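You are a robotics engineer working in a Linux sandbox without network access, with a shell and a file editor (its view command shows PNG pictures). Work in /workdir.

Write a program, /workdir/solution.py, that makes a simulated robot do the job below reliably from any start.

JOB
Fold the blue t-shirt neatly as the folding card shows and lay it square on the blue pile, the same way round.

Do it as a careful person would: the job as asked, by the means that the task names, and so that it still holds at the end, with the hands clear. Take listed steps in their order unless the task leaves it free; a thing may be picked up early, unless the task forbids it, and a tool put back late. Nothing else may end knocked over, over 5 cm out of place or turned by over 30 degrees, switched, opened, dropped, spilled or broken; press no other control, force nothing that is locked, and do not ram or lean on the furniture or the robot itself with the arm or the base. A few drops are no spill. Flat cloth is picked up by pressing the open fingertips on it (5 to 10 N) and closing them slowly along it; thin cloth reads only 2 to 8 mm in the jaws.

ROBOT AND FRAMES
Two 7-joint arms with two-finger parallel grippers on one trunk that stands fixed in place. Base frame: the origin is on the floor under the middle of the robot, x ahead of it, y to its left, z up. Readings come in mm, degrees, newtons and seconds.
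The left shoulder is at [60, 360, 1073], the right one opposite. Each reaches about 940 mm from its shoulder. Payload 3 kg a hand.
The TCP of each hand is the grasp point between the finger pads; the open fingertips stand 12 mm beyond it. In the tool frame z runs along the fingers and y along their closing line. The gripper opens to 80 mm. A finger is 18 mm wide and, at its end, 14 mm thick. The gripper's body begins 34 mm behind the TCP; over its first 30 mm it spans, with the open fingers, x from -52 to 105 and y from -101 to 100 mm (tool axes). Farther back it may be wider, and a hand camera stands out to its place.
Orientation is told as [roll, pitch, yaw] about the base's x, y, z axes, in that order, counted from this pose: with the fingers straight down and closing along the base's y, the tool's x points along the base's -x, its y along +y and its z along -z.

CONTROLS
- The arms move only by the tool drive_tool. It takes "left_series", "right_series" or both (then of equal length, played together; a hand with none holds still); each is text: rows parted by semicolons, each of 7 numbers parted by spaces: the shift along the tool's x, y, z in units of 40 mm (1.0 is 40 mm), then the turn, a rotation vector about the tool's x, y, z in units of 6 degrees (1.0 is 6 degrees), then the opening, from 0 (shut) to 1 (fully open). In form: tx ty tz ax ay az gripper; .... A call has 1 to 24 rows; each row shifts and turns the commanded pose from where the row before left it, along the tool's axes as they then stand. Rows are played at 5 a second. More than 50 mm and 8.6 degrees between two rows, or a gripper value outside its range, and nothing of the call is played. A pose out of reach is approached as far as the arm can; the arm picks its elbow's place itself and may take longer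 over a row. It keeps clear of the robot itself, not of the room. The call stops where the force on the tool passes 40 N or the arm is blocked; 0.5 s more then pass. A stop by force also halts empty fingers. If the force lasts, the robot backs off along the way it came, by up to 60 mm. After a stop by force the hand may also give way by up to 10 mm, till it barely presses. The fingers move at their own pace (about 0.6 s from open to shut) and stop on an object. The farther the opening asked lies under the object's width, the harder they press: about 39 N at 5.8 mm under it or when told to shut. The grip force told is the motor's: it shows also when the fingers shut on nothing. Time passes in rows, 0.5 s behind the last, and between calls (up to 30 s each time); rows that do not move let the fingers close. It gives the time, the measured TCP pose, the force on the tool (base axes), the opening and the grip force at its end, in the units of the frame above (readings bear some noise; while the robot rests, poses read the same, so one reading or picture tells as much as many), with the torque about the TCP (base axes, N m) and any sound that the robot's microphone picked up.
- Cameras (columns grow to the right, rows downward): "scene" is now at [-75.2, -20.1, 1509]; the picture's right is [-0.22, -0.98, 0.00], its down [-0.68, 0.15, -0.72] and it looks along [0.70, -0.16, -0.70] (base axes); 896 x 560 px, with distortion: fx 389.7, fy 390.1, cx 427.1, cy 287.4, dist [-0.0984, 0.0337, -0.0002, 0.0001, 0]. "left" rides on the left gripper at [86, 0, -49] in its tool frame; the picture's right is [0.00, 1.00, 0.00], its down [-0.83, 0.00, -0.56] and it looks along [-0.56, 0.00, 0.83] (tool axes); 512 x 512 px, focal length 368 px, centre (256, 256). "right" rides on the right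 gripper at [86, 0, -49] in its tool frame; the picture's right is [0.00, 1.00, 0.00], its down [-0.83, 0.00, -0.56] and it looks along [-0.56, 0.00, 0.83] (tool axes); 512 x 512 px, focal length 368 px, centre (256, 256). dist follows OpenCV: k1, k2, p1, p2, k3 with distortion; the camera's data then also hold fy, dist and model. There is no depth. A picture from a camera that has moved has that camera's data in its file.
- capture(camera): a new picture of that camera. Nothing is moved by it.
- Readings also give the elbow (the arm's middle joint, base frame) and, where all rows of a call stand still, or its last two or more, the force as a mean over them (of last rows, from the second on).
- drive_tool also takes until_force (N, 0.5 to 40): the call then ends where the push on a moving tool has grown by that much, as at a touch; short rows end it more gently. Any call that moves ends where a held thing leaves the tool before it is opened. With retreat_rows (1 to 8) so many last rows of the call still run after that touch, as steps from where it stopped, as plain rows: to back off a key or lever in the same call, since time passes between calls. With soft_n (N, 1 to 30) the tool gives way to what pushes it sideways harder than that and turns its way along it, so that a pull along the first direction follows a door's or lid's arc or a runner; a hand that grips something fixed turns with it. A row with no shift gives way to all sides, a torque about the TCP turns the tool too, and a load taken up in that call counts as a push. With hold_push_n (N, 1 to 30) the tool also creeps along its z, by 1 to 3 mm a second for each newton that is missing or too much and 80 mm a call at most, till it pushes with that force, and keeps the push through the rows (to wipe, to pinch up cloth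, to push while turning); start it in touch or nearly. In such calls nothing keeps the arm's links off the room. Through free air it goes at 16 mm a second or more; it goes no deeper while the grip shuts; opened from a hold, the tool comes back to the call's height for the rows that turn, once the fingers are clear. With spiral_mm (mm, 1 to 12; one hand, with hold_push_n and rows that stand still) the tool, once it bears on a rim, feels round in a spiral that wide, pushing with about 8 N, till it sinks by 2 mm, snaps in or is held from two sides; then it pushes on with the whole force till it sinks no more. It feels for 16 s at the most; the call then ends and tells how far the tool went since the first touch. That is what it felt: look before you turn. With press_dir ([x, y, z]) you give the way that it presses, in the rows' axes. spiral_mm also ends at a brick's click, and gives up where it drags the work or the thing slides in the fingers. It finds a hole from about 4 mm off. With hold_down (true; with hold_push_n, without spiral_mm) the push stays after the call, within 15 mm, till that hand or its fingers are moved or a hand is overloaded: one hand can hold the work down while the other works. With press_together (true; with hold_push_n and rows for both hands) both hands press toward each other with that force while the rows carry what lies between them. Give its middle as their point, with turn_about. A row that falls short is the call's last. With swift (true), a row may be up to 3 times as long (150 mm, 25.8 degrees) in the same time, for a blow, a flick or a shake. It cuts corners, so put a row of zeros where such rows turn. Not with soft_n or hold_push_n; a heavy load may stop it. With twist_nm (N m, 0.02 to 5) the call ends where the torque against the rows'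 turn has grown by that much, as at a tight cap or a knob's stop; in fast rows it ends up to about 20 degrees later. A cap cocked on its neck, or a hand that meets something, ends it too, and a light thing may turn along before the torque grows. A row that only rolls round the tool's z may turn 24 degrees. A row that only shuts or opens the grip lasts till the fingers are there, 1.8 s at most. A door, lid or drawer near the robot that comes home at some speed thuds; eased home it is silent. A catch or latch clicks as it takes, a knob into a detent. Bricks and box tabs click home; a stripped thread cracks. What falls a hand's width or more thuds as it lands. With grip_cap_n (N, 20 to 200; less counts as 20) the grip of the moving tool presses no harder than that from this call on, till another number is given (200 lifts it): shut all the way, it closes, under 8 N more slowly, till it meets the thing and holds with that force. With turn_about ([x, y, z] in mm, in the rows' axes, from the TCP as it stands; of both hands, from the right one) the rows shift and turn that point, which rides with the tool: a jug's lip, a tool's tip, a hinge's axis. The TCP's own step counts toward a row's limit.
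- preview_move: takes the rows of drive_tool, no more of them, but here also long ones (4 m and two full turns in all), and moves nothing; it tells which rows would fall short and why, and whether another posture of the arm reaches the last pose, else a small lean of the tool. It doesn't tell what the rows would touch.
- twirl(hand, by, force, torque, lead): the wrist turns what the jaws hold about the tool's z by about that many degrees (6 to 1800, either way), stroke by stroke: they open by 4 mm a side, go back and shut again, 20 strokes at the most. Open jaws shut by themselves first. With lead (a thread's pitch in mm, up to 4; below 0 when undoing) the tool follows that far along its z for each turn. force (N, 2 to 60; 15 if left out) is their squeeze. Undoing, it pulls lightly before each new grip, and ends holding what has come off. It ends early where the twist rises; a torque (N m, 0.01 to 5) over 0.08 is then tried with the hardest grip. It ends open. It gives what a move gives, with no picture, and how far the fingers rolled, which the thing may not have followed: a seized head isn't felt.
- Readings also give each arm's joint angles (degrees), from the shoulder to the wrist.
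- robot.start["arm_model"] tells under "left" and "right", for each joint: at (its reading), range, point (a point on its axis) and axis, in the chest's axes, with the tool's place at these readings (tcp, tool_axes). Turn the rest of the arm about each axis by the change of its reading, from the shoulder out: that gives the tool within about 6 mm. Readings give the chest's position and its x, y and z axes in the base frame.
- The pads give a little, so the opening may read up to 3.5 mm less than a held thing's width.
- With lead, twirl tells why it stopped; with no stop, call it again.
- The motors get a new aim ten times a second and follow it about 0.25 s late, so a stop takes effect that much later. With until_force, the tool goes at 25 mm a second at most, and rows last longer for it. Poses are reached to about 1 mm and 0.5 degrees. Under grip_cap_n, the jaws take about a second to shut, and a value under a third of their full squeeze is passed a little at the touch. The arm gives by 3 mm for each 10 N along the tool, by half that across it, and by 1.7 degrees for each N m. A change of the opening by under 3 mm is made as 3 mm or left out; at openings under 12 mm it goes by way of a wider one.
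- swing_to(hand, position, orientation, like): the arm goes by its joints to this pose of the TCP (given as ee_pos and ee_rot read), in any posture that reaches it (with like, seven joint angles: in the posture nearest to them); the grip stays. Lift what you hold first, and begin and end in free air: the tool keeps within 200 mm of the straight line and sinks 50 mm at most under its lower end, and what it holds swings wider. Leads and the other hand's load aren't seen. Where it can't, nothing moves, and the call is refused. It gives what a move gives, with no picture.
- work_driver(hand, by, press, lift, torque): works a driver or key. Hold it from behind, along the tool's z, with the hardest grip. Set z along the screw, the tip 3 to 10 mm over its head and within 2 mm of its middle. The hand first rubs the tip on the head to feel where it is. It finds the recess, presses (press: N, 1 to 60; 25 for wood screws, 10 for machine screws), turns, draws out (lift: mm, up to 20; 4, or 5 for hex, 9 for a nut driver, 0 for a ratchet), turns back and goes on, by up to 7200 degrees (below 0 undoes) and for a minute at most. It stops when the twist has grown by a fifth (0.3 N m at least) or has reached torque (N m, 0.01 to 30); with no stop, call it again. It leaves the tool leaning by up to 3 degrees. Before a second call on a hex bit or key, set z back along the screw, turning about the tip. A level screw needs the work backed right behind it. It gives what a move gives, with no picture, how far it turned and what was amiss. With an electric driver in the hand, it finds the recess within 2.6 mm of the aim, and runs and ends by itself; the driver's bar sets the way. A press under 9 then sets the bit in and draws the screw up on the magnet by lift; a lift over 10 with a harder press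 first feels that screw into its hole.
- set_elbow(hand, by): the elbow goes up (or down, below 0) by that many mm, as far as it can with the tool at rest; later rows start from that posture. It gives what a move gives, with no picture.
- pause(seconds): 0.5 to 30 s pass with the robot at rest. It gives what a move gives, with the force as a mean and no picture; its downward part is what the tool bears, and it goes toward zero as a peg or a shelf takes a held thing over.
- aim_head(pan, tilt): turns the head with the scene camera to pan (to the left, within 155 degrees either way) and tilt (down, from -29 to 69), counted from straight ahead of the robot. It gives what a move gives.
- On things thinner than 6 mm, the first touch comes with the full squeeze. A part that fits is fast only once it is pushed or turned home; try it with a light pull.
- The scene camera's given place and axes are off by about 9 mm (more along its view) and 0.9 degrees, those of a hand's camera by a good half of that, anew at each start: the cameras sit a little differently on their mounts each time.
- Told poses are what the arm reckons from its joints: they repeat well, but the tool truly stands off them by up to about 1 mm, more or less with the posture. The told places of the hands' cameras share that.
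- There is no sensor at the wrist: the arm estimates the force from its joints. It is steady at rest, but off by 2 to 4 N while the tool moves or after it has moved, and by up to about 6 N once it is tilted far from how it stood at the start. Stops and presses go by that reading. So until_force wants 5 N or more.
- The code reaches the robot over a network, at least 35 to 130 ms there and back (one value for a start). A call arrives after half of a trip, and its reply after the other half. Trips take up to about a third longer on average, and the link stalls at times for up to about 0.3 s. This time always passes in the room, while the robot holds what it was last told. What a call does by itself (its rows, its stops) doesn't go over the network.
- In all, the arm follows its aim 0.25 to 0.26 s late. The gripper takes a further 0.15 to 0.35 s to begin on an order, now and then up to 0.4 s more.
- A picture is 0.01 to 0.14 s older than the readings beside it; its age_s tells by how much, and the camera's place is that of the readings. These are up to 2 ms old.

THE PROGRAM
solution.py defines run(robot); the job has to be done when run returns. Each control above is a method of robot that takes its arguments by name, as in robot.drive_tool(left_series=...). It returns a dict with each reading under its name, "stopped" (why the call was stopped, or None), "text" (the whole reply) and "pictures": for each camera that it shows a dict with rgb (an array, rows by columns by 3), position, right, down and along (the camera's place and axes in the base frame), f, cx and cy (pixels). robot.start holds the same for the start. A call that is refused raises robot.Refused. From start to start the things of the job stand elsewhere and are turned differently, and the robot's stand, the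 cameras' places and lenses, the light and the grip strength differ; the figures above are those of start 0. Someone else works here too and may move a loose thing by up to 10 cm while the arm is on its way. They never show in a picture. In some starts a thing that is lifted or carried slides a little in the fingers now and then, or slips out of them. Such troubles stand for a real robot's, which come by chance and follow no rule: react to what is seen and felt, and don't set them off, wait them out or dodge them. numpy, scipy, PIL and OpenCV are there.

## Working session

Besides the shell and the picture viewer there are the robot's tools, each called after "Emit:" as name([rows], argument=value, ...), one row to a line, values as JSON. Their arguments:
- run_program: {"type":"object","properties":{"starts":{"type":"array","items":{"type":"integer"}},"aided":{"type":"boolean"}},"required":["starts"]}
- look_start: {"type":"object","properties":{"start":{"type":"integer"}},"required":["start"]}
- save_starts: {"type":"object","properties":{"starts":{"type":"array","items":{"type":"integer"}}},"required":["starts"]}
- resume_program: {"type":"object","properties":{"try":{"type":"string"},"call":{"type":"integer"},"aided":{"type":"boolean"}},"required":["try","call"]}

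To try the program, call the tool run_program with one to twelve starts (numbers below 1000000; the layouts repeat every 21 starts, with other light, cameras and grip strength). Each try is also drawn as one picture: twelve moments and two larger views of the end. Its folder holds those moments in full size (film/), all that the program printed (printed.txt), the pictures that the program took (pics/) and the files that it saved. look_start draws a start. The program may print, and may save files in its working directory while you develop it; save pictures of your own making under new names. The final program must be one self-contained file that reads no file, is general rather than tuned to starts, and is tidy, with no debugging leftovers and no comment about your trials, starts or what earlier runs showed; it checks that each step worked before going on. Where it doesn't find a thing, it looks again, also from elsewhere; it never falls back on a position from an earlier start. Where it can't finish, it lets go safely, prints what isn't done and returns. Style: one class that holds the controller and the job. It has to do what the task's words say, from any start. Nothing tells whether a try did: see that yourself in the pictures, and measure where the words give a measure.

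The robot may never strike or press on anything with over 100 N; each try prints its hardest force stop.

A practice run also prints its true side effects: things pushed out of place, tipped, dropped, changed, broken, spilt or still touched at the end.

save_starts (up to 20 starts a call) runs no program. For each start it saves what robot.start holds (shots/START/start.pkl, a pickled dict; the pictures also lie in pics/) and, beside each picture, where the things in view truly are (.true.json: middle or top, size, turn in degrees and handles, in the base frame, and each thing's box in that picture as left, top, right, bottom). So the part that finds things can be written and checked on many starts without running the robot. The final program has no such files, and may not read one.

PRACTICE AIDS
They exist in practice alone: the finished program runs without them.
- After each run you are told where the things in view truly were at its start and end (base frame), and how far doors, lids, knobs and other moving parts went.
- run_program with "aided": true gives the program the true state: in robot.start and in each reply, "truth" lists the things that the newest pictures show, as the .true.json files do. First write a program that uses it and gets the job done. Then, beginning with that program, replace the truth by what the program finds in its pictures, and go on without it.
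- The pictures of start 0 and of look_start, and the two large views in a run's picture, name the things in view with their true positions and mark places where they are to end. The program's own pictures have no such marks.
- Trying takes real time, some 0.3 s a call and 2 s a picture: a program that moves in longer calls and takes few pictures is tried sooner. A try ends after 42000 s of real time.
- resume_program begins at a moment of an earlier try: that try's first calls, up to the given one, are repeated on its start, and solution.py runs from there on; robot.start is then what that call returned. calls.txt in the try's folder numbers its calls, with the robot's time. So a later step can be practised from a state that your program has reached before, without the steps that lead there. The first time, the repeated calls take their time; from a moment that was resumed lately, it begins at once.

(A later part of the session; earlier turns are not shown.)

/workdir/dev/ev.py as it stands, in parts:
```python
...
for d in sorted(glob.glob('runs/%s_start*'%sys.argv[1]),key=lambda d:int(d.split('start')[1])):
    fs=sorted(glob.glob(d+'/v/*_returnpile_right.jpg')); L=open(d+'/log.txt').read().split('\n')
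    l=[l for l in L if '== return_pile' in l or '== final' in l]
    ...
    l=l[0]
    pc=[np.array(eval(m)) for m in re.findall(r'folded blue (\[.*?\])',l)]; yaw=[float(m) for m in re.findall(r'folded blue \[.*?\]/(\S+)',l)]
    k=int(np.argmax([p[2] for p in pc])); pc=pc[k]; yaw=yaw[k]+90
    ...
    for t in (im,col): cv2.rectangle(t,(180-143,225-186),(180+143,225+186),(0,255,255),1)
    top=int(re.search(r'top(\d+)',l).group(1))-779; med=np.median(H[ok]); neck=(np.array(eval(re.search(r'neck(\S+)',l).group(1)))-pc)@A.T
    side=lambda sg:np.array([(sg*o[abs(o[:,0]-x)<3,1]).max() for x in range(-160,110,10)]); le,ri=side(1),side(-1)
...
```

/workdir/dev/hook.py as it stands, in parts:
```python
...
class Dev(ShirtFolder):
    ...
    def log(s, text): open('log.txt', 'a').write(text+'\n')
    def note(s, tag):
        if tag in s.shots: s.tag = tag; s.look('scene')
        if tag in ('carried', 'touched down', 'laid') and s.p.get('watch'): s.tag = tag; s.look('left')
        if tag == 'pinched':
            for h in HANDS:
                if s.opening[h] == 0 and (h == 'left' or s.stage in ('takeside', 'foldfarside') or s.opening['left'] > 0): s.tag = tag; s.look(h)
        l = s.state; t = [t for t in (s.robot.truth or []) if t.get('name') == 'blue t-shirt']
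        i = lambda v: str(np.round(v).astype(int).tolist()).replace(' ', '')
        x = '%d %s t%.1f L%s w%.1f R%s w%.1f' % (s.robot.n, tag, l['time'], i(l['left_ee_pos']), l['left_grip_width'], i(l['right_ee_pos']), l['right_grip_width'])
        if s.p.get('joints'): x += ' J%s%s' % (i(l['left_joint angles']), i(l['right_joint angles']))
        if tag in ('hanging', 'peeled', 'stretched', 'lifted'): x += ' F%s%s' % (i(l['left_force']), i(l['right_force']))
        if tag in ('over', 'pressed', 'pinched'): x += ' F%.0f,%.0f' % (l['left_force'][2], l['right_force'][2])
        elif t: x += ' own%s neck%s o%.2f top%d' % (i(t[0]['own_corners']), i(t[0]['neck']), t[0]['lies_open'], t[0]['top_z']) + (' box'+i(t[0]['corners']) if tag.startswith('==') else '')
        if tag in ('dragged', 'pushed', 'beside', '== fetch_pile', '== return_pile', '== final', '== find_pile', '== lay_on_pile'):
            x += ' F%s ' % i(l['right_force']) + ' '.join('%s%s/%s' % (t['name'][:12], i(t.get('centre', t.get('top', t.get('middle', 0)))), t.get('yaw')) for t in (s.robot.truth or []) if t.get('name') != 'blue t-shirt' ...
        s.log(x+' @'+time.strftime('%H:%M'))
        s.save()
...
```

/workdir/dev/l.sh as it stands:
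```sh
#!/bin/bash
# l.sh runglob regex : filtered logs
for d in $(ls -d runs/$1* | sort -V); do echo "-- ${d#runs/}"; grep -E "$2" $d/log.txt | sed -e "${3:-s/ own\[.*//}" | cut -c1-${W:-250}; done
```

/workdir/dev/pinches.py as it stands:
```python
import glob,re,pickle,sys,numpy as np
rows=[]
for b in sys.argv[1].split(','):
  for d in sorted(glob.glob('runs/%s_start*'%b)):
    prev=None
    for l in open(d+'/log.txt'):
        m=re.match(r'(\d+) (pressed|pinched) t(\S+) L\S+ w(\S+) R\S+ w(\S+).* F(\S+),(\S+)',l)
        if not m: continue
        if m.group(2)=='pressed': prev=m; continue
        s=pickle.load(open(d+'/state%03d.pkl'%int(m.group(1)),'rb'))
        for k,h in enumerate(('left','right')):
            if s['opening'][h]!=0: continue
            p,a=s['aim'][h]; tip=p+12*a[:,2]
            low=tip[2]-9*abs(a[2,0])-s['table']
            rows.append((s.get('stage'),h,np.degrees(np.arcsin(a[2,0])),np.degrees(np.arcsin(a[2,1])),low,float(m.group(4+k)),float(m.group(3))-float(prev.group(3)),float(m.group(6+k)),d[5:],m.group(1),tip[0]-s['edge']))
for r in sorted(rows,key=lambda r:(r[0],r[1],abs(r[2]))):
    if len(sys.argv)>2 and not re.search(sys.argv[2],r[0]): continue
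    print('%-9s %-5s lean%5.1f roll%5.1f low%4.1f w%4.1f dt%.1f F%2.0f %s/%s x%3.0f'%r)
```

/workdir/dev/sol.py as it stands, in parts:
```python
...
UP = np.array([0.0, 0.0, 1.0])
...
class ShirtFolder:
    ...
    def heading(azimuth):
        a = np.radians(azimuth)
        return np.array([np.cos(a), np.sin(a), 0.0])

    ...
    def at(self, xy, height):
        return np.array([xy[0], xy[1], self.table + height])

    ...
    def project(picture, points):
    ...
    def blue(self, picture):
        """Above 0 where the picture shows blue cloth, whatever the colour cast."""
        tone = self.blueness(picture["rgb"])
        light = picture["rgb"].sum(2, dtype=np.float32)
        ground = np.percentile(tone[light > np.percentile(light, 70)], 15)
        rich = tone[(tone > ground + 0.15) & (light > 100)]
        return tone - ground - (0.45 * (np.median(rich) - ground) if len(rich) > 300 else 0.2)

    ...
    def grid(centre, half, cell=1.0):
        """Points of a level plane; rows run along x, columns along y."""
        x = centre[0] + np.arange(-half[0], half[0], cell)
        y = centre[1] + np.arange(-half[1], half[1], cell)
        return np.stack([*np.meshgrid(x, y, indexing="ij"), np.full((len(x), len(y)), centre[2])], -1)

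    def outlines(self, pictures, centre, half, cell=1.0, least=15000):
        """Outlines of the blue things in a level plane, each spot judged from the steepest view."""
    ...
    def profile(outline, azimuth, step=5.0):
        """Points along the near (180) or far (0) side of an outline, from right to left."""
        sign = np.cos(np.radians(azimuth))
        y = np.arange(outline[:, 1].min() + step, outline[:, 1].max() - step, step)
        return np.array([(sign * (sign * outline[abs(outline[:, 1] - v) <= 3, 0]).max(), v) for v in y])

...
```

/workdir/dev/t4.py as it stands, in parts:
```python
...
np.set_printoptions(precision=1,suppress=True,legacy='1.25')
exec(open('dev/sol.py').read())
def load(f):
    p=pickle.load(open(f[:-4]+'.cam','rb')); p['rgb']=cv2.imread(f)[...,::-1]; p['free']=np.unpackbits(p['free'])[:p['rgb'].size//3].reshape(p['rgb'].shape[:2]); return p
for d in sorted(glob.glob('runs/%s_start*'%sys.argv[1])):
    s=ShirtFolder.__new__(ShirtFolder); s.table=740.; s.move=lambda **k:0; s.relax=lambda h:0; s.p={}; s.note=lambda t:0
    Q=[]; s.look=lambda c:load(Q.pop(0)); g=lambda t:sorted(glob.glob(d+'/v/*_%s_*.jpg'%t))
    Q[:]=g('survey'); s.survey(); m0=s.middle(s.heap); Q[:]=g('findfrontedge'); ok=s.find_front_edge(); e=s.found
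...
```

Emit:
run_program(starts=[24,25,26,27,28,29,30,31,32,33,34,35], aided=true)

```text
start 24: the program ran to its end; ended at 180 s after 118 calls; force stops 0; side effects: none; picture: runs/031_start24/film.png
truly, at the start (base frame, mm): blue t-shirt middle [777.0, -188.0, 755.0], its own corners (two of the hem, then the upper outer ends) [[853.0, 82.0, 755.0], [824.0, 71.0, 742.0], [888.0, -82.0, 771.0], [644.0, -219.0, 751.0]], the middle of its top edge [799.0, -340.0, 747.0], 32% lying open
truly, at the end (base frame, mm): blue t-shirt middle [772.0, -682.0, 792.0], its own corners (two of the hem, then the upper outer ends) [[893.0, -583.0, 783.0], [927.0, -807.0, 785.0], [870.0, -731.0, 784.0], [844.0, -696.0, 788.0]], the middle of its top edge [958.0, -665.0, 781.0], 31% lying open; folded blue t-shirt middle [785.0, -673.0, 769.0], turned -89.0 degrees; folded blue t-shirt middle [790.0, -675.0, 749.0], turned -90.0 degrees

start 25: the program ran to its end; ended at 181 s after 123 calls; force stops 0; side effects: none; picture: runs/031_start25/film.png
truly, at the start (base frame, mm): blue t-shirt middle [745.0, -171.0, 755.0], its own corners (two of the hem, then the upper outer ends) [[781.0, 108.0, 755.0], [754.0, 93.0, 742.0], [840.0, -49.0, 771.0], [618.0, -220.0, 751.0]], the middle of its top edge [788.0, -317.0, 747.0], 32% lying open; folded blue t-shirt middle [766.0, -695.0, 769.0], turned -86.0 degrees; folded blue t-shirt middle [771.0, -699.0, 749.0], turned -89.0 degrees
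truly, at the end (base frame, mm): blue t-shirt middle [758.0, -709.0, 792.0], its own corners (two of the hem, then the upper outer ends) [[882.0, -635.0, 792.0], [901.0, -807.0, 783.0], [873.0, -745.0, 791.0], [834.0, -688.0, 794.0]], the middle of its top edge [932.0, -687.0, 781.0], 30% lying open; folded blue t-shirt middle [768.0, -696.0, 769.0], turned -86.0 degrees; folded blue t-shirt middle [773.0, -695.0, 749.0], turned -87.0 degrees

start 26: the program ran to its end; ended at 175 s after 119 calls; force stops 0; side effects: none; picture: runs/031_start26/film.png
truly, at the start (base frame, mm): blue t-shirt middle [717.0, -244.0, 755.0], its own corners (two of the hem, then the upper outer ends) [[774.0, 31.0, 755.0], [746.0, 18.0, 742.0], [821.0, -130.0, 771.0], [587.0, -285.0, 751.0]], the middle of its top edge [749.0, -394.0, 747.0], 32% lying open
truly, at the end (base frame, mm): blue t-shirt middle [686.0, -709.0, 793.0], its own corners (two of the hem, then the upper outer ends) [[807.0, -634.0, 787.0], [828.0, -766.0, 785.0], [764.0, -737.0, 784.0], [782.0, -677.0, 800.0]], the middle of its top edge [853.0, -695.0, 781.0], 29% lying open; folded blue t-shirt middle [712.0, -704.0, 769.0], turned -88.0 degrees; folded blue t-shirt middle [717.0, -706.0, 749.0], turned -90.0 degrees

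start 27: the program ran to its end; ended at 177 s after 121 calls; force stops 0; side effects: none; picture: runs/031_start27/film.png
truly, at the start (base frame, mm): blue t-shirt middle [779.0, -184.0, 755.0], its own corners (two of the hem, then the upper outer ends) [[844.0, 89.0, 755.0], [815.0, 77.0, 742.0], [885.0, -73.0, 771.0], [647.0, -221.0, 751.0]], the middle of its top edge [806.0, -335.0, 747.0], 32% lying open
truly, at the end (base frame, mm): blue t-shirt middle [759.0, -659.0, 792.0], its own corners (two of the hem, then the upper outer ends) [[881.0, -568.0, 791.0], [905.0, -775.0, 785.0], [884.0, -708.0, 785.0], [838.0, -651.0, 787.0]], the middle of its top edge [948.0, -646.0, 781.0], 31% lying open; folded blue t-shirt middle [774.0, -655.0, 769.0], turned -92.0 degrees; folded blue t-shirt middle [780.0, -661.0, 749.0], turned -93.0 degrees

start 28: the program ran to its end; ended at 194 s after 143 calls; force stops 0; side effects: none; picture: runs/031_start28/film.png
truly, at the start (base frame, mm): blue t-shirt middle [676.0, -253.0, 755.0], its own corners (two of the hem, then the upper outer ends) [[750.0, 17.0, 755.0], [721.0, 6.0, 742.0], [786.0, -146.0, 771.0], [543.0, -285.0, 751.0]], the middle of its top edge [698.0, -404.0, 747.0], 32% lying open
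truly, at the end (base frame, mm): blue t-shirt middle [681.0, -700.0, 794.0], its own corners (two of the hem, then the upper outer ends) [[797.0, -634.0, 798.0], [808.0, -765.0, 788.0], [786.0, -733.0, 791.0], [766.0, -678.0, 801.0]], the middle of its top edge [843.0, -669.0, 781.0], 28% lying open; folded blue t-shirt middle [717.0, -701.0, 769.0], turned -89.0 degrees; folded blue t-shirt middle [724.0, -704.0, 749.0], turned -91.0 degrees

start 29: the program ran to its end; ended at 215 s after 152 calls; force stops 0; side effects: none; picture: runs/031_start29/film.png
truly, at the start (base frame, mm): blue t-shirt middle [745.0, -171.0, 755.0], its own corners (two of the hem, then the upper outer ends) [[782.0, 107.0, 755.0], [755.0, 92.0, 742.0], [840.0, -50.0, 771.0], [618.0, -221.0, 751.0]], the middle of its top edge [788.0, -318.0, 747.0], 32% lying open
truly, at the end (base frame, mm): blue t-shirt middle [745.0, -664.0, 793.0], its own corners (two of the hem, then the upper outer ends) [[895.0, -587.0, 784.0], [870.0, -714.0, 791.0], [834.0, -667.0, 784.0], [836.0, -650.0, 801.0]], the middle of its top edge [923.0, -635.0, 781.0], 30% lying open; folded blue t-shirt middle [761.0, -654.0, 769.0], turned -89.0 degrees; folded blue t-shirt middle [766.0, -656.0, 749.0], turned -90.0 degrees

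start 30: the program ran to its end; ended at 175 s after 118 calls; force stops 0; side effects: none; picture: runs/031_start30/film.png
truly, at the start (base frame, mm): blue t-shirt middle [729.0, -205.0, 755.0], its own corners (two of the hem, then the upper outer ends) [[778.0, 71.0, 755.0], [750.0, 57.0, 742.0], [829.0, -88.0, 771.0], [599.0, -249.0, 751.0]], the middle of its top edge [765.0, -354.0, 747.0], 32% lying open
truly, at the end (base frame, mm): blue t-shirt middle [731.0, -747.0, 795.0], its own corners (two of the hem, then the upper outer ends) [[841.0, -644.0, 785.0], [863.0, -840.0, 785.0], [822.0, -784.0, 793.0], [819.0, -721.0, 795.0]], the middle of its top edge [910.0, -744.0, 784.0], 29% lying open; folded blue t-shirt middle [751.0, -744.0, 769.0], turned -89.0 degrees; folded blue t-shirt middle [756.0, -746.0, 749.0], turned -90.0 degrees

start 31: the program ran to its end; ended at 188 s after 121 calls; force stops 0; side effects: none; picture: runs/031_start31/film.png
truly, at the start (base frame, mm): blue t-shirt middle [760.0, -206.0, 755.0], its own corners (two of the hem, then the upper outer ends) [[842.0, 62.0, 755.0], [813.0, 52.0, 742.0], [874.0, -102.0, 771.0], [626.0, -234.0, 751.0]], the middle of its top edge [778.0, -358.0, 747.0], 32% lying open
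truly, at the end (base frame, mm): blue t-shirt middle [698.0, -664.0, 794.0], its own corners (two of the hem, then the upper outer ends) [[816.0, -596.0, 799.0], [841.0, -713.0, 787.0], [800.0, -677.0, 789.0], [794.0, -646.0, 799.0]], the middle of its top edge [877.0, -656.0, 782.0], 29% lying open; folded blue t-shirt middle [710.0, -655.0, 769.0], turned -88.0 degrees; folded blue t-shirt middle [715.0, -657.0, 749.0], turned -90.0 degrees

start 32: the program ran to its end; ended at 183 s after 118 calls; force stops 1, the hardest at 40 N; side effects: none; picture: runs/031_start32/film.png
truly, at the start (base frame, mm): blue t-shirt middle [711.0, -230.0, 755.0], its own corners (two of the hem, then the upper outer ends) [[756.0, 47.0, 755.0], [729.0, 33.0, 742.0], [809.0, -112.0, 771.0], [582.0, -276.0, 751.0]], the middle of its top edge [749.0, -378.0, 747.0], 32% lying open; folded blue t-shirt middle [752.0, -702.0, 769.0], turned -86.0 degrees; folded blue t-shirt middle [757.0, -706.0, 749.0], turned -89.0 degrees
truly, at the end (base frame, mm): blue t-shirt middle [727.0, -702.0, 793.0], its own corners (two of the hem, then the upper outer ends) [[847.0, -627.0, 784.0], [882.0, -758.0, 786.0], [833.0, -720.0, 782.0], [801.0, -689.0, 806.0]], the middle of its top edge [894.0, -677.0, 782.0], 29% lying open; folded blue t-shirt middle [754.0, -701.0, 769.0], turned -87.0 degrees; folded blue t-shirt middle [759.0, -701.0, 749.0], turned -88.0 degrees

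start 33: the program ran to its end; ended at 187 s after 124 calls; force stops 0; side effects: none; picture: runs/031_start33/film.png
truly, at the start (base frame, mm): blue t-shirt middle [719.0, -277.0, 755.0], its own corners (two of the hem, then the upper outer ends) [[798.0, -8.0, 755.0], [769.0, -19.0, 742.0], [831.0, -172.0, 771.0], [586.0, -307.0, 751.0]], the middle of its top edge [739.0, -429.0, 747.0], 32% lying open
truly, at the end (base frame, mm): blue t-shirt middle [728.0, -782.0, 791.0], its own corners (two of the hem, then the upper outer ends) [[849.0, -719.0, 786.0], [889.0, -843.0, 784.0], [840.0, -837.0, 793.0], [812.0, -764.0, 802.0]], the middle of its top edge [896.0, -740.0, 781.0], 29% lying open; folded blue t-shirt middle [752.0, -780.0, 769.0], turned -87.0 degrees; folded blue t-shirt middle [757.0, -781.0, 749.0], turned -89.0 degrees
Not done: lay the shirt square on the pile (the shirt does not lie within the pile's edges).

start 34: the program ran to its end; ended at 183 s after 113 calls; force stops 0; side effects: none; picture: runs/031_start34/film.png
truly, at the start (base frame, mm): blue t-shirt middle [755.0, -174.0, 755.0], its own corners (two of the hem, then the upper outer ends) [[794.0, 104.0, 755.0], [767.0, 89.0, 742.0], [851.0, -54.0, 771.0], [627.0, -223.0, 751.0]], the middle of its top edge [796.0, -321.0, 747.0], 31% lying open
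truly, at the end (base frame, mm): blue t-shirt middle [668.0, 72.0, 780.0], its own corners (two of the hem, then the upper outer ends) [[704.0, 158.0, 742.0], [610.0, 57.0, 751.0], [630.0, 109.0, 744.0], [715.0, 38.0, 741.0]], the middle of its top edge [638.0, 37.0, 747.0], 13% lying open; folded blue t-shirt middle [759.0, -684.0, 769.0], turned -88.0 degrees; folded blue t-shirt middle [765.0, -687.0, 749.0], turned -90.0 degrees
Not done: lay the shirt square on the pile (the shirt slipped out of the fingers).

start 35: the program ran to its end; ended at 197 s after 128 calls; force stops 2, the hardest at 40 N; side effects: none; picture: runs/031_start35/film.png
truly, at the start (base frame, mm): blue t-shirt middle [722.0, -174.0, 755.0], its own corners (two of the hem, then the upper outer ends) [[793.0, 97.0, 755.0], [764.0, 86.0, 742.0], [831.0, -66.0, 771.0], [589.0, -208.0, 751.0]], the middle of its top edge [746.0, -325.0, 747.0], 32% lying open
truly, at the end (base frame, mm): blue t-shirt middle [755.0, -651.0, 793.0], its own corners (two of the hem, then the upper outer ends) [[867.0, -585.0, 791.0], [912.0, -710.0, 785.0], [846.0, -674.0, 787.0], [847.0, -657.0, 804.0]], the middle of its top edge [928.0, -622.0, 785.0], 29% lying open; folded blue t-shirt middle [769.0, -652.0, 769.0], turned -84.0 degrees; folded blue t-shirt middle [774.0, -649.0, 749.0], turned -85.0 degrees
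```

```bash
cd /workdir; python dev/ev.py 031; grep -h "STOP\|SHORT" runs/031_start*/log.txt | cut -c1-150
```

```text
24   1 38 12 6 -143         med 20 p99 50 top 39 up 18 | near -184/-193 neck 173,  5 | left 137/149 right 155/163
25   1 38 18 6 -148         med 25 p99 40 top 41 up 16 | near -182/-184 neck 164, -2 | left 139/145 right 155/167
26   1 43 12 6 -143         med 25 p99 48 top 43 up 18 | near -191/-198 neck 141,  4 | left 137/149 right 152/157
27   1 43 18 6 -148         med 22 p99 54 top 42 up 20 | near -191/-202 neck 174, 15 | left 143/154 right 144/153
28   1 48 12 6 -143         med 22 p99 38 top 44 up 22 | near -197/-209 neck 127, 30 | left 145/153 right 139/141
29   1 48 18 6 -148         med 22 p99 44 top 39 up 17 | near -187/-189 neck 162, 16 | left 133/140 right 154/157
30   1 38 12 10 -143        med 25 p99 49 top 47 up 22 | near -189/-196 neck 159, -3 | left 147/152 right 146/153
31   1 38 18 10 -148        med 30 p99 42 top 40 up 10 | near -185/-192 neck 167, -7 | left 133/145 right 150/160
32   1 43 12 10 -143        med 22 p99 55 top 46 up 24 | near -195/-207 neck 141, 17 | left 145/156 right 145/148
33   1 43 18 10 -148        med 16 p99 55 top 38 up 22 | near -191/-208 neck 146, 32 | left 143/157 right 141/144
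34   1 48 12 10 -143        med -11 p99 55 top 83 up 94 | near -171/-172 neck -96,725 | left 128/131 right 128/134
35   1 48 18 10 -148        med 22 p99 40 top 42 up 20 | near -185/-193 neck 161, 13 | left 142/152 right 136/143
   SHORT call 98 {'left': ([799.0, -6.0, 762.0], [799.0, -6.0, 778.0])} Noneleft hand out of reach, approached as far as the arm can: row 2 (row 2: th
   SHORT call 99 {'left': ([799.0, -6.0, 762.0], [799.0, -6.0, 778.0])} Noneleft hand out of reach, approached as far as the arm can: row 1 (row 1: th
   STOP call 63 drive_tool stopped in row 3 (left hand): the held thing left the tool; the commanded pose is now the measured one
   SHORT call 125 {'left': ([803.0, -2.0, 762.0], [803.0, -0.0, 775.0])} Noneleft hand out of reach, approached as far as the arm can: row 2 (row 2: t
   SHORT call 126 {'left': ([803.0, -2.0, 762.0], [803.0, -1.0, 774.0])} Noneleft hand out of reach, approached as far as the arm can: row 1 (row 1: t
   STOP call 113 drive_tool stopped in row 17 (right hand): the force on the tool passed its limit at 40 N (the readings are from after the stop); the
   SHORT call 113 {'right': ([754.0, -503.0, 756.0], [748.0, -476.0, 754.0])} stopped in row 17 (right hand): the force on the tool passed its limit a
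```

View /workdir/pics/a.jpg

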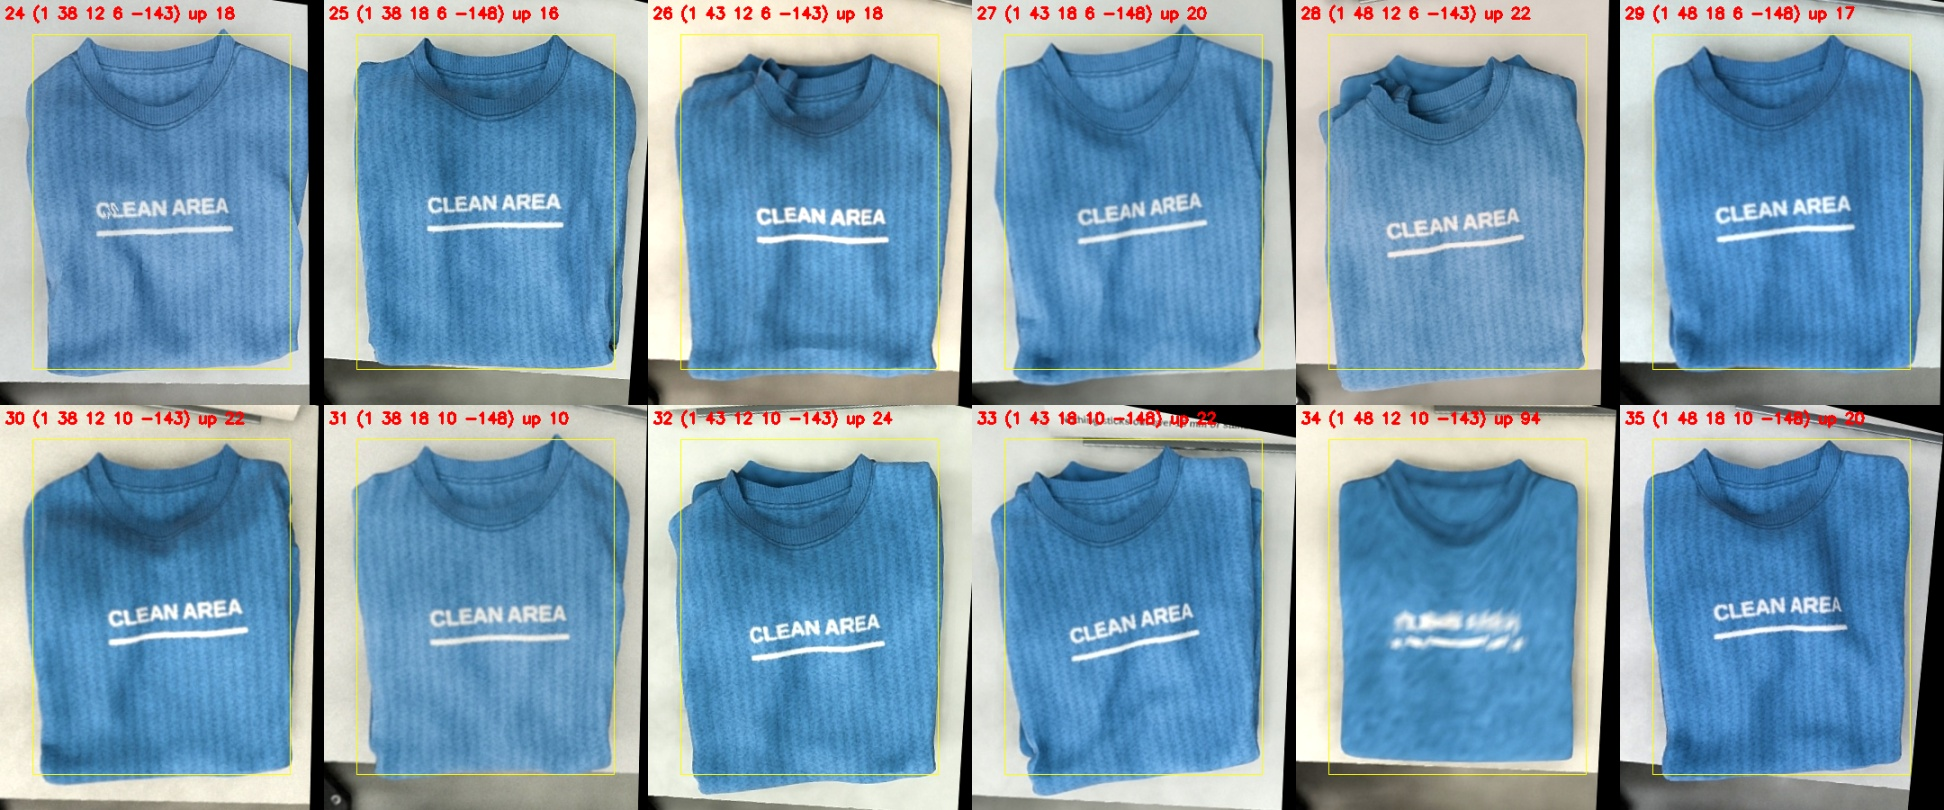

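```bash
cd /workdir; python dev/pinches.py 031 "layonpile" | awk '{print}' | sort -k14,14 | cut -c1-90; python dev/tw.py 031; W=200 dev/l.sh 031_start34 "pinched|lifted|Error|Failed|found" 's/ J\[.*//' | tail -14; python dev/s.py 031 "layonpile+" 6 300 490,890,-60,400,755; O=b python dev/s.py 031 "pinched_right@-1,pinched_left@-1" 8 220
```

```text
layonpile left  lean  0.1 roll -9.8 low 6.0 w10.1 dt3.4 F10 031_start33/101 x241
layonpile left  lean  0.5 roll-10.1 low 8.3 w11.0 dt2.8 F11 031_start32/97 x253
layonpile left  lean 13.8 roll -6.1 low10.1 w31.4 dt2.4 F 0 031_start25/102 x242
layonpile left  lean 13.0 roll -6.2 low 7.0 w 8.4 dt2.7 F 9 031_start24/97 x254
layonpile left  lean  0.2 roll -5.9 low 6.7 w 7.8 dt4.2 F 7 031_start26/98 x254
layonpile left  lean 13.9 roll -5.9 low 7.8 w 8.8 dt3.4 F 9 031_start27/98 x252
layonpile left  lean  0.3 roll -5.9 low 6.6 w 8.8 dt2.4 F 6 031_start28/122 x247
layonpile right lean-31.7 roll  6.0 low13.1 w 8.1 dt2.7 F 2 031_start24/97 x 61
layonpile right lean-22.2 roll  6.0 low13.1 w 6.9 dt2.4 F 2 031_start28/122 x 65
layonpile right lean-32.9 roll  6.0 low13.1 w 6.6 dt2.4 F 4 031_start25/102 x 65
layonpile right lean-22.0 roll 10.0 low13.2 w 7.2 dt2.6 F 2 031_start30/97 x 67
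layonpile right lean-12.1 roll 10.7 low 5.5 w 7.6 dt2.8 F10 031_start30/92 x 69
layonpile right lean-22.0 roll 10.0 low13.2 w 8.3 dt3.6 F 2 031_start31/98 x 69
layonpile right lean-22.2 roll  6.0 low13.1 w 7.4 dt4.2 F 2 031_start26/98 x 70
layonpile right lean-22.3 roll 10.0 low13.2 w 6.7 dt3.4 F 2 031_start33/101 x 70
layonpile right lean-33.4 roll 10.0 low13.2 w 7.0 dt2.1 F 5 031_start34/98 x 71
layonpile right lean-33.4 roll 10.0 low13.2 w 7.0 dt3.2 F 6 031_start35/97 x 71
layonpile right lean-12.6 roll  6.1 low 7.0 w 8.2 dt3.4 F10 031_start26/93 x 72
layonpile right lean-34.0 roll  6.0 low13.1 w 6.4 dt3.4 F 3 031_start27/98 x 72
layonpile right lean-22.4 roll 10.0 low13.2 w 7.2 dt2.8 F 3 031_start32/97 x 73
layonpile right lean-23.6 roll 10.5 low 7.3 w 7.7 dt3.5 F11 031_start35/92 x 74
layonpile right lean-24.3 roll  6.0 low 7.7 w 7.0 dt3.3 F10 031_start27/93 x 75
layonpile right lean-23.9 roll 10.4 low 5.8 w 7.4 dt4.0 F11 031_start34/93 x 76
layonpile right lean-35.6 roll  6.0 low13.1 w 6.7 dt1.8 F 4 031_start29/129 x 77
layonpile right lean-26.0 roll  6.3 low 8.1 w 7.0 dt2.8 F10 031_start29/123 x 80
layonpile right lean-12.3 roll  6.4 low 5.7 w 7.0 dt2.2 F 9 031_start28/117 x 67
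layonpile right lean-12.6 roll 10.2 low 5.0 w 8.8 dt7.3 F 8 031_start31/93 x 71
layonpile right lean-12.6 roll 10.4 low 6.2 w 7.0 dt2.7 F 9 031_start33/96 x 72
layonpile right lean-12.7 roll 10.2 low 6.1 w 9.2 dt3.0 F 9 031_start32/92 x 75
layonpile right lean-21.8 roll  6.3 low 6.6 w 8.4 dt7.1 F 9 031_start24/92 x 63
layonpile right lean-22.9 roll  6.4 low 6.1 w 6.9 dt3.6 F 9 031_start25/96 x 67
layonpile left  lean 11.0 roll -9.2 low 6.9 w30.8 dt2.1 F 8 031_start34/98 x237
layonpile left  lean  0.2 roll -9.9 low 6.3 w 7.9 dt3.6 F10 031_start31/98 x240
layonpile left  lean 12.2 roll-10.1 low 5.4 w 7.7 dt3.2 F 8 031_start35/97 x244
layonpile left  lean 15.0 roll -6.0 low 7.3 w31.4 dt1.8 F 2 031_start29/129 x246
layonpile left  lean -0.0 roll-10.1 low 8.1 w 8.6 dt2.6 F 8 031_start30/97 x252
24 38 12 6 | lift L   7 R   7 sp   2/199 | lift L   1 R  -0 sp  -6/188 | carr L  23 R  -4 sp  -4/190
25 38 18 6 | lift L   9 R   6 sp  -2/191 | lift L   1 R  -1 sp  -2/176 | carr L  23 R  -2 sp  -2/177
26 43 12 6 | lift L   8 R   3 sp  -3/181 | lift L   0 R  -1 sp  -4/182 | carr L  12 R  -1 sp  -5/181
27 43 18 6 | lift L   5 R   9 sp  -3/180 | lift L   3 R  -0 sp  -3/178 | carr L  22 R  -2 sp  -3/178
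28 48 12 6 | lift L  10 R   4 sp  -4/174 | lift L   2 R  -0 sp  -2/181 | carr L  12 R  -2 sp  -3/180
29 48 18 6 | lift L   8 R  10 sp   0/171 | lift L   4 R  -2 sp  -1/169 | carr L  24 R  -2 sp  -3/167
30 38 12 10 | lift L   7 R   3 sp  -1/197 | lift L  -0 R   1 sp  -1/184 | carr L  12 R  -2 sp  -1/184
31 38 18 10 | lift L   9 R   1 sp  -3/186 | lift L   3 R  -0 sp  -2/171 | carr L  11 R  -1 sp  -2/171
32 43 12 10 | lift L   9 R   3 sp  -2/179 | lift L   2 R   1 sp  -2/179 | carr L  12 R  -1 sp  -2/179
33 43 18 10 | lift L  10 R   4 sp  -1/181 | lift L   3 R  -1 sp  -1/171 | carr L  12 R  -2 sp  -2/170
34 48 12 10 | lift L   5 R  10 sp  -3/156
35 48 18 10 | lift L   5 R   8 sp  -0/165 | lift L   4 R  -2 sp  -1/173 | carr L  23 R  -3 sp  -3/171
33 pinched t31.8 L[794,76,759] w3.1 R[639,-215,755] w3.1
   found ((([795.3, 100. ]), ([ 624.3, -201.6]), 17.30914802623101), 5.908151149048237)
46 pinched t52.7 L[611,282,757] w3.9 R[611,-318,756] w3.5
   found {'left': (610.5, 282.0), 'right': (610.5, -318.0)}
60 pinched t82.7 L[719,290,1001] w63.6 R[631,36,758] w8.6
65 pinched t94.5 L[789,31,758] w7.8 R[624,33,761] w8.2
66 lifted t98.3 L[790,372,1130] w7.4 R[625,359,1131] w7.4
   found (([788.5,  31.8]), ([632.5,  34.2]), -0.9109174619451348, 252.0, 34.48819585188244)
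   found ((([ 755.5, -684.5]), 1.847610354423523, 352.0104480512492, 280.78942957223535), (([ 671.5, -251.9]), 14.198534965515137, 354.2002335386508, 282.61263748849063))
93 pinched t138.8 L[726,267,1000] w64.0 R[631,16,761] w7.4
98 pinched t146.7 L[795,8,761] w30.8 R[622,12,764] w7.0
    raise self.Failed("the shirt slipped out of the fingers")
<run_path>.ShirtFolder.Failed: the shirt slipped out of the fingers
   found (([795.5,   7.6]), ([630.5,  12.7]), -1.743000133501192, 257.0, 34.01199495687642)
```

View /workdir/pics/a.jpg

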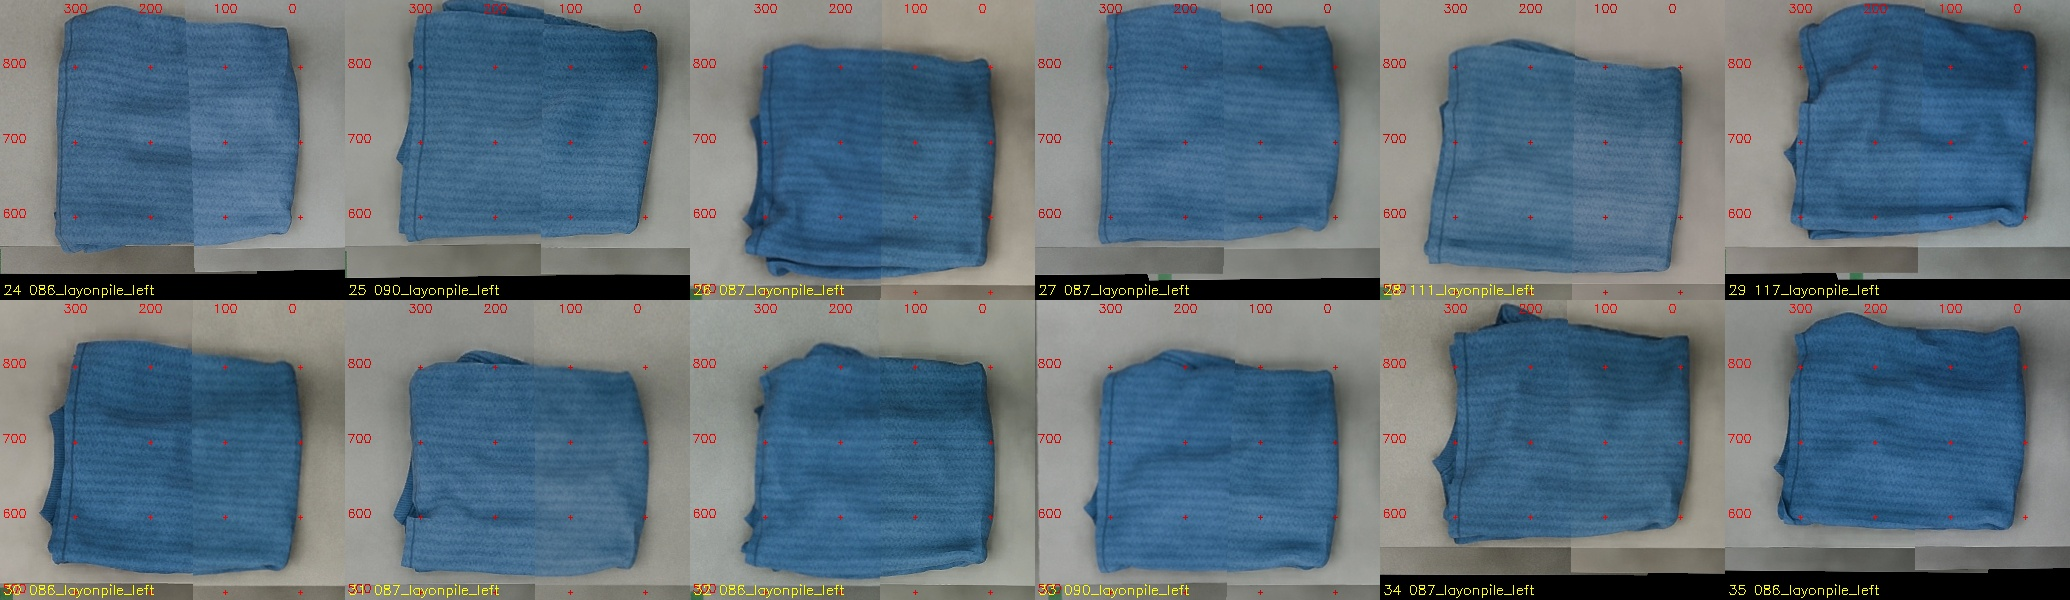

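View /workdir/pics/b.jpg

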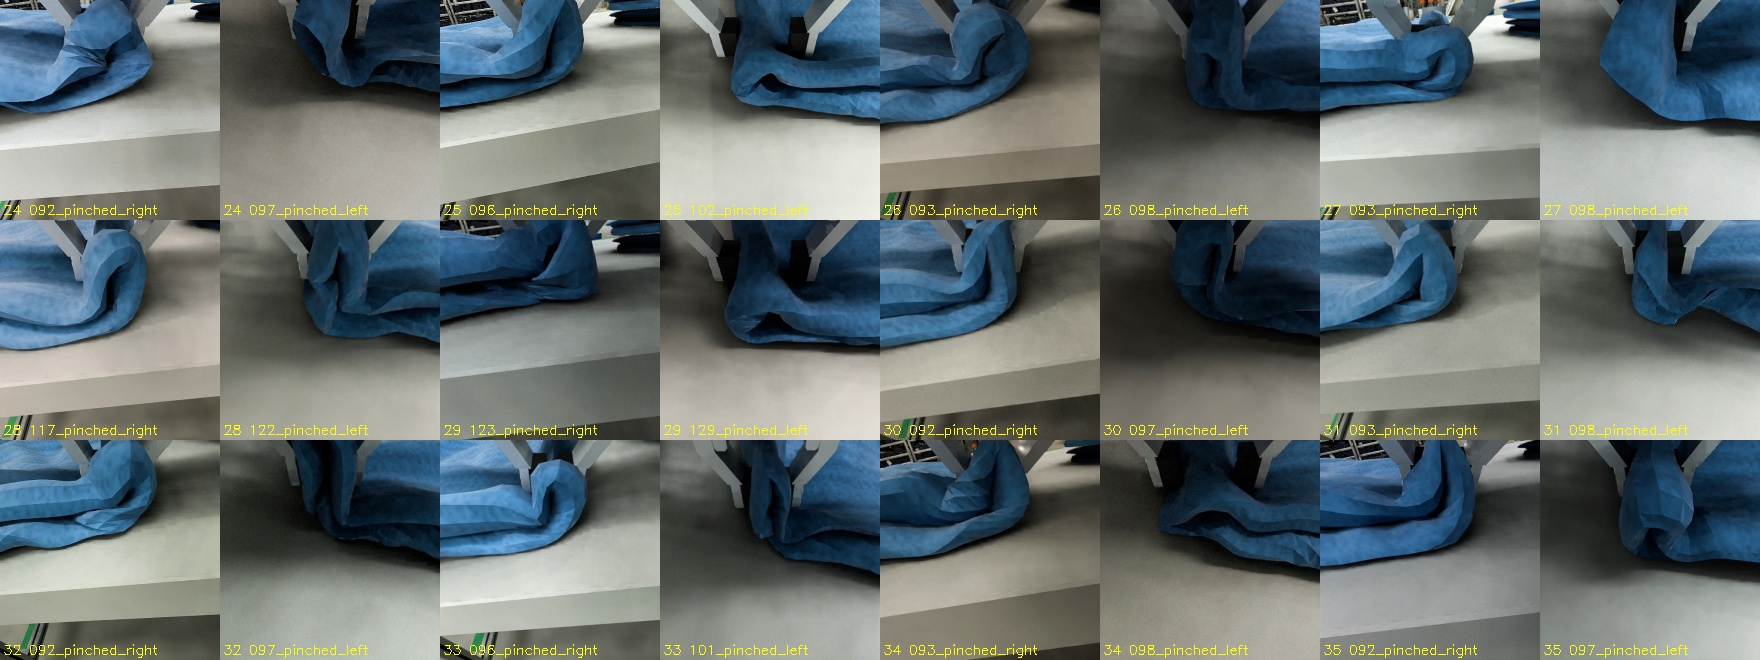

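```bash
cd /workdir; for k in 25 34; do grep -A3 -E "^#(9[0-9]|10[01]) .*hold_push.*left_series" runs/031_start$k/texts.txt | grep -E "^#" | cut -c1-60;  grep -E "out of reach|short" runs/031_start$k/texts.txt | cut -c1-200; done; for k in 32 35; do awk '/^#/{h=$0} /stops so far/{if($0!=p){print substr(h,1,150); print $0}; p=$0}' runs/031_start$k/texts.txt; done
cat > dev/sk.py <<'E'
import sys,glob,pickle,cv2,re,numpy as np
np.set_printoptions(precision=1,suppress=True,legacy='1.25')
exec(open('dev/sol.py').read())
def load(f):
    p=pickle.load(open(f[:-4]+'.cam','rb')); p['rgb']=cv2.imread(f)[...,::-1]; p['free']=np.unpackbits(p['free'])[:p['rgb'].size//3].reshape(p['rgb'].shape[:2]); return p
s=ShirtFolder.__new__(ShirtFolder); s.table=740.; R=[]
def printangle(p,flat):
    im=cv2.remap(s.blue(p),s.project(p,flat),None,cv2.INTER_LINEAR); m=(im<0).astype(np.uint8); m[:60]=m[-130:]=0; m[:,:70]=m[:,-70:]=0
    n,lab,st,_=cv2.connectedComponentsWithStats(m); k=1+np.argmax(st[1:,2]); r,c=np.nonzero(lab==k); a=np.polyfit(c-180,r-225,1)
    return -np.degrees(np.arctan(a[0])),a[1],(c.min()+c.max())/2-180
for b in sys.argv[1:]:
  for d in sorted(glob.glob('runs/%s_start*'%b),key=lambda d:int(d.split('start')[1])):
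    L=open(d+'/log.txt').read().split('\n'); g=lambda t:sorted(glob.glob(d+'/v/*_%s_*.jpg'%t))
    try:
        o=s.outlines([load(f) for f in g('layonpile')[:2]],s.at((760,200),14),(320,260))[0]
        y0=o[:,1].min(); near,far=s.profile(o,180),s.profile(o,0); sel=(near[:,1]>y0+30)&(near[:,1]<y0+290)
        an,af=[np.degrees(np.arctan(np.polyfit(q[sel,1],q[sel,0],1)[0])) for q in (near,far)]
        f=[l for l in L if l.startswith('   found (([')and l.count('[')==2 and l.count(',')==6][-1]; F,N,turn,w,_=eval(f[9:])
        ey=[o[(abs(o[:,0]-q[0])<12)&(o[:,1]<y0+60),1].mean() for q in (F,N)]; J=F[1]-ey[0]+32,N[1]-ey[1]+32
        l=[l for l in L if '== return_pile' in l][0]; pc=[np.array(eval(m)) for m in re.findall(r'folded blue (\[.*?\])',l)]; yaw=[float(m) for m in re.findall(r'folded blue \[.*?\]/(\S+)',l)]
        k=int(np.argmax([p[2] for p in pc])); pc=pc[k]; yaw=yaw[k]+90; A=np.array([s.heading(yaw),s.heading(yaw+90),UP]); flat=s.grid((0,0,0),(225,180))@A+(pc[0],pc[1],804)
        P=load(g('returnpile')[-1]); pa=printangle(P,flat); neck=(np.array(eval(re.search(r'neck(\S+)',l).group(1)))-pc)@A.T
        if abs(neck[1])>80: continue
        q=(s.outlines([P],np.array([pc[0],pc[1],792.]),(250,220),least=50000)[0]-pc[:2])@A[:2,:2].T
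        ne=np.array([(y,q[abs(q[:,1]-y)<3,0].min()) for y in range(-110,111,10)]); na=-np.degrees(np.arctan(np.polyfit(*ne.T,1)[0]))
        pn=[l for l in L if 'viewed' in l][-1]; nk=eval(re.search(r'neck(\S+)',pn).group(1)); off=nk[0]-(F[0]+N[0])/2+np.tan(np.radians(turn))*(nk[1]-F[1])
        R.append((an,af,turn,J[0],J[1],off,pa[0],na,neck[1]))
        print('%s near side %4.1f far side %4.1f turn %4.1f J %2.0f %2.0f true off %3.0f | print %4.1f at %3.0f,%3.0f edge %4.1f neck %3.0f'%(d[5:],an,af,turn,*J,off,*pa,na,neck[1]))
    except Exception as e: print(d,repr(e))
R=np.array(R); print(R.mean(0)); np.set_printoptions(precision=2); print(np.corrcoef(np.c_[R,(R[:,0]+R[:,1])/2+R[:,2],R[:,3]-R[:,4]].T)[6:9])
E
python dev/sk.py 030 031
```

```text
#100 drive_tool {'hold_push_n': '8', 'left_series': '-0.1005
#101 drive_tool {'hold_push_n': '8', 'left_series': '0.0000 
left hand out of reach, approached as far as the arm can: row 2 (row 2: the arm would meet the other arm; short by 8.0 mm and 0.0 degrees)
left hand out of reach, approached as far as the arm can: row 1 (row 1: the arm would meet the other arm; short by 16.0 mm and 0.0 degrees)
left hand out of reach, approached as far as the arm can: row 1 (row 1: the arm would meet the robot's body; short by 10.0 mm and 0.0 degrees)
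left hand out of reach, approached as far as the arm can: row 2 (row 2: the arm would meet the robot's body; short by 0.0 mm and 0.0 degrees)
#96 drive_tool {'hold_push_n': '8', 'left_series': '-0.0248 
#97 drive_tool {'hold_push_n': '8', 'left_series': '0.0000 0
left hand out of reach, approached as far as the arm can: row 2 (row 2: the arm would meet the robot's body; short by 0.0 mm and 0.0 degrees)
#22 drive_tool {'until_force': '6', 'left_series': '0.0300 -0.0054 0.1475 0.0000 0.0000 -0.0000 1.0000; -0.0000 '}
stops so far: 1, the hardest at 40 N
#22 drive_tool {'until_force': '6', 'left_series': '-0.0056 0.0078 0.1275 0.0168 -0.0500 -0.0334 1.0000; -0.0000'}
stops so far: 1, the hardest at 40 N
#113 drive_tool {'right_series': '0.3000 0.0039 0.0640 0.0057 -0.0000 0.0440 1.0000; 0.1942 -0'}
stops so far: 2, the hardest at 40 N
030_start12 near side -4.5 far side  9.4 turn -2.0 J 56 54 true off   4 | print -0.9 at -42,-23 edge -1.8 neck -22
030_start13 near side -2.0 far side  6.0 turn  0.2 J 58 55 true off  29 | print 13.5 at -57, -1 edge  2.0 neck  22
030_start14 near side -1.1 far side  3.9 turn -0.7 J 55 55 true off  19 | print  2.4 at -51, -4 edge  0.1 neck  12
030_start15 near side  2.1 far side  4.9 turn -1.5 J 55 55 true off  13 | print  9.1 at -65, -9 edge  2.0 neck  16
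030_start16 near side -7.5 far side  6.9 turn -2.6 J 54 55 true off  25 | print 17.5 at -64,  1 edge  5.7 neck  16
030_start17 near side  0.2 far side  5.8 turn -1.6 J 57 57 true off  25 | print  0.6 at -59, -2 edge  0.1 neck  18
030_start18 near side -0.0 far side  1.5 turn  0.7 J 56 51 true off   7 | print  6.2 at -62, -6 edge  2.2 neck  14
030_start19 near side -1.6 far side  7.0 turn -1.7 J 55 57 true off  20 | print -1.3 at -83, -2 edge  0.5 neck   3
030_start20 near side -1.4 far side  3.1 turn -0.3 J 55 56 true off  13 | print  0.1 at -69,-16 edge -0.2 neck  -3
030_start21 near side -0.9 far side  1.3 turn  1.7 J 57 55 true off  18 | print  0.8 at -47,-12 edge -1.4 neck  -7
030_start22 near side -1.5 far side 10.6 turn -4.3 J 52 55 true off   7 | print  8.7 at -67,  5 edge  1.5 neck  23
030_start23 near side  1.4 far side -2.9 turn  2.3 J 57 55 true off  32 | print  5.0 at -55, -5 edge  3.5 neck  17
031_start24 near side -4.2 far side  6.6 turn -1.4 J 41 48 true off -16 | print  2.2 at -32, -3 edge  3.5 neck   5
031_start25 near side -1.0 far side 11.8 turn -7.6 J 41 44 true off -10 | print  1.7 at -27,-11 edge -1.1 neck  -2
031_start26 near side -2.4 far side  4.8 turn -2.5 J 44 48 true off  -8 | print -0.8 at -40,-14 edge  1.3 neck   4
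031_start27 near side -4.0 far side  8.2 turn  0.4 J 41 40 true off -21 | print  8.6 at -34,-10 edge  5.9 neck  15
031_start28 near side  1.9 far side  9.4 turn -3.1 J 50 48 true off   9 | print  7.4 at -48,  2 edge  5.7 neck  30
031_start29 near side -5.2 far side  7.3 turn -3.7 J 44 44 true off  18 | print  5.5 at -33, -5 edge -0.5 neck  16
031_start30 near side  1.1 far side  7.9 turn -3.1 J 46 49 true off -10 | print  4.6 at -33,-18 edge  3.1 neck  -3
031_start31 near side  0.0 far side  5.6 turn -0.8 J 38 40 true off   3 | print  2.2 at -35,-16 edge  1.8 neck  -7
031_start32 near side -2.4 far side  3.6 turn  1.4 J 46 45 true off  13 | print  5.8 at -49,-10 edge  4.1 neck  17
031_start33 near side -0.3 far side  5.0 turn -0.4 J 43 41 true off  21 | print 12.3 at -43, -2 edge  8.0 neck  32
031_start35 near side  1.5 far side  5.6 turn -1.0 J 42 38 true off  21 | print  3.8 at -26,  1 edge  4.6 neck  13
[-1.4  5.8 -1.4 49.7 49.8 10.1  5.   2.2 10. ]
[[-0.19  0.08  0.05  0.05 -0.07  0.26  1.    0.66  0.68  0.01  0.3 ]
 [ 0.06 -0.04  0.23 -0.33 -0.45 -0.01  0.66  1.    0.65  0.31  0.21]
 [ 0.17 -0.06  0.1   0.04 -0.1   0.37  0.68  0.65  1.    0.19  0.35]]
```

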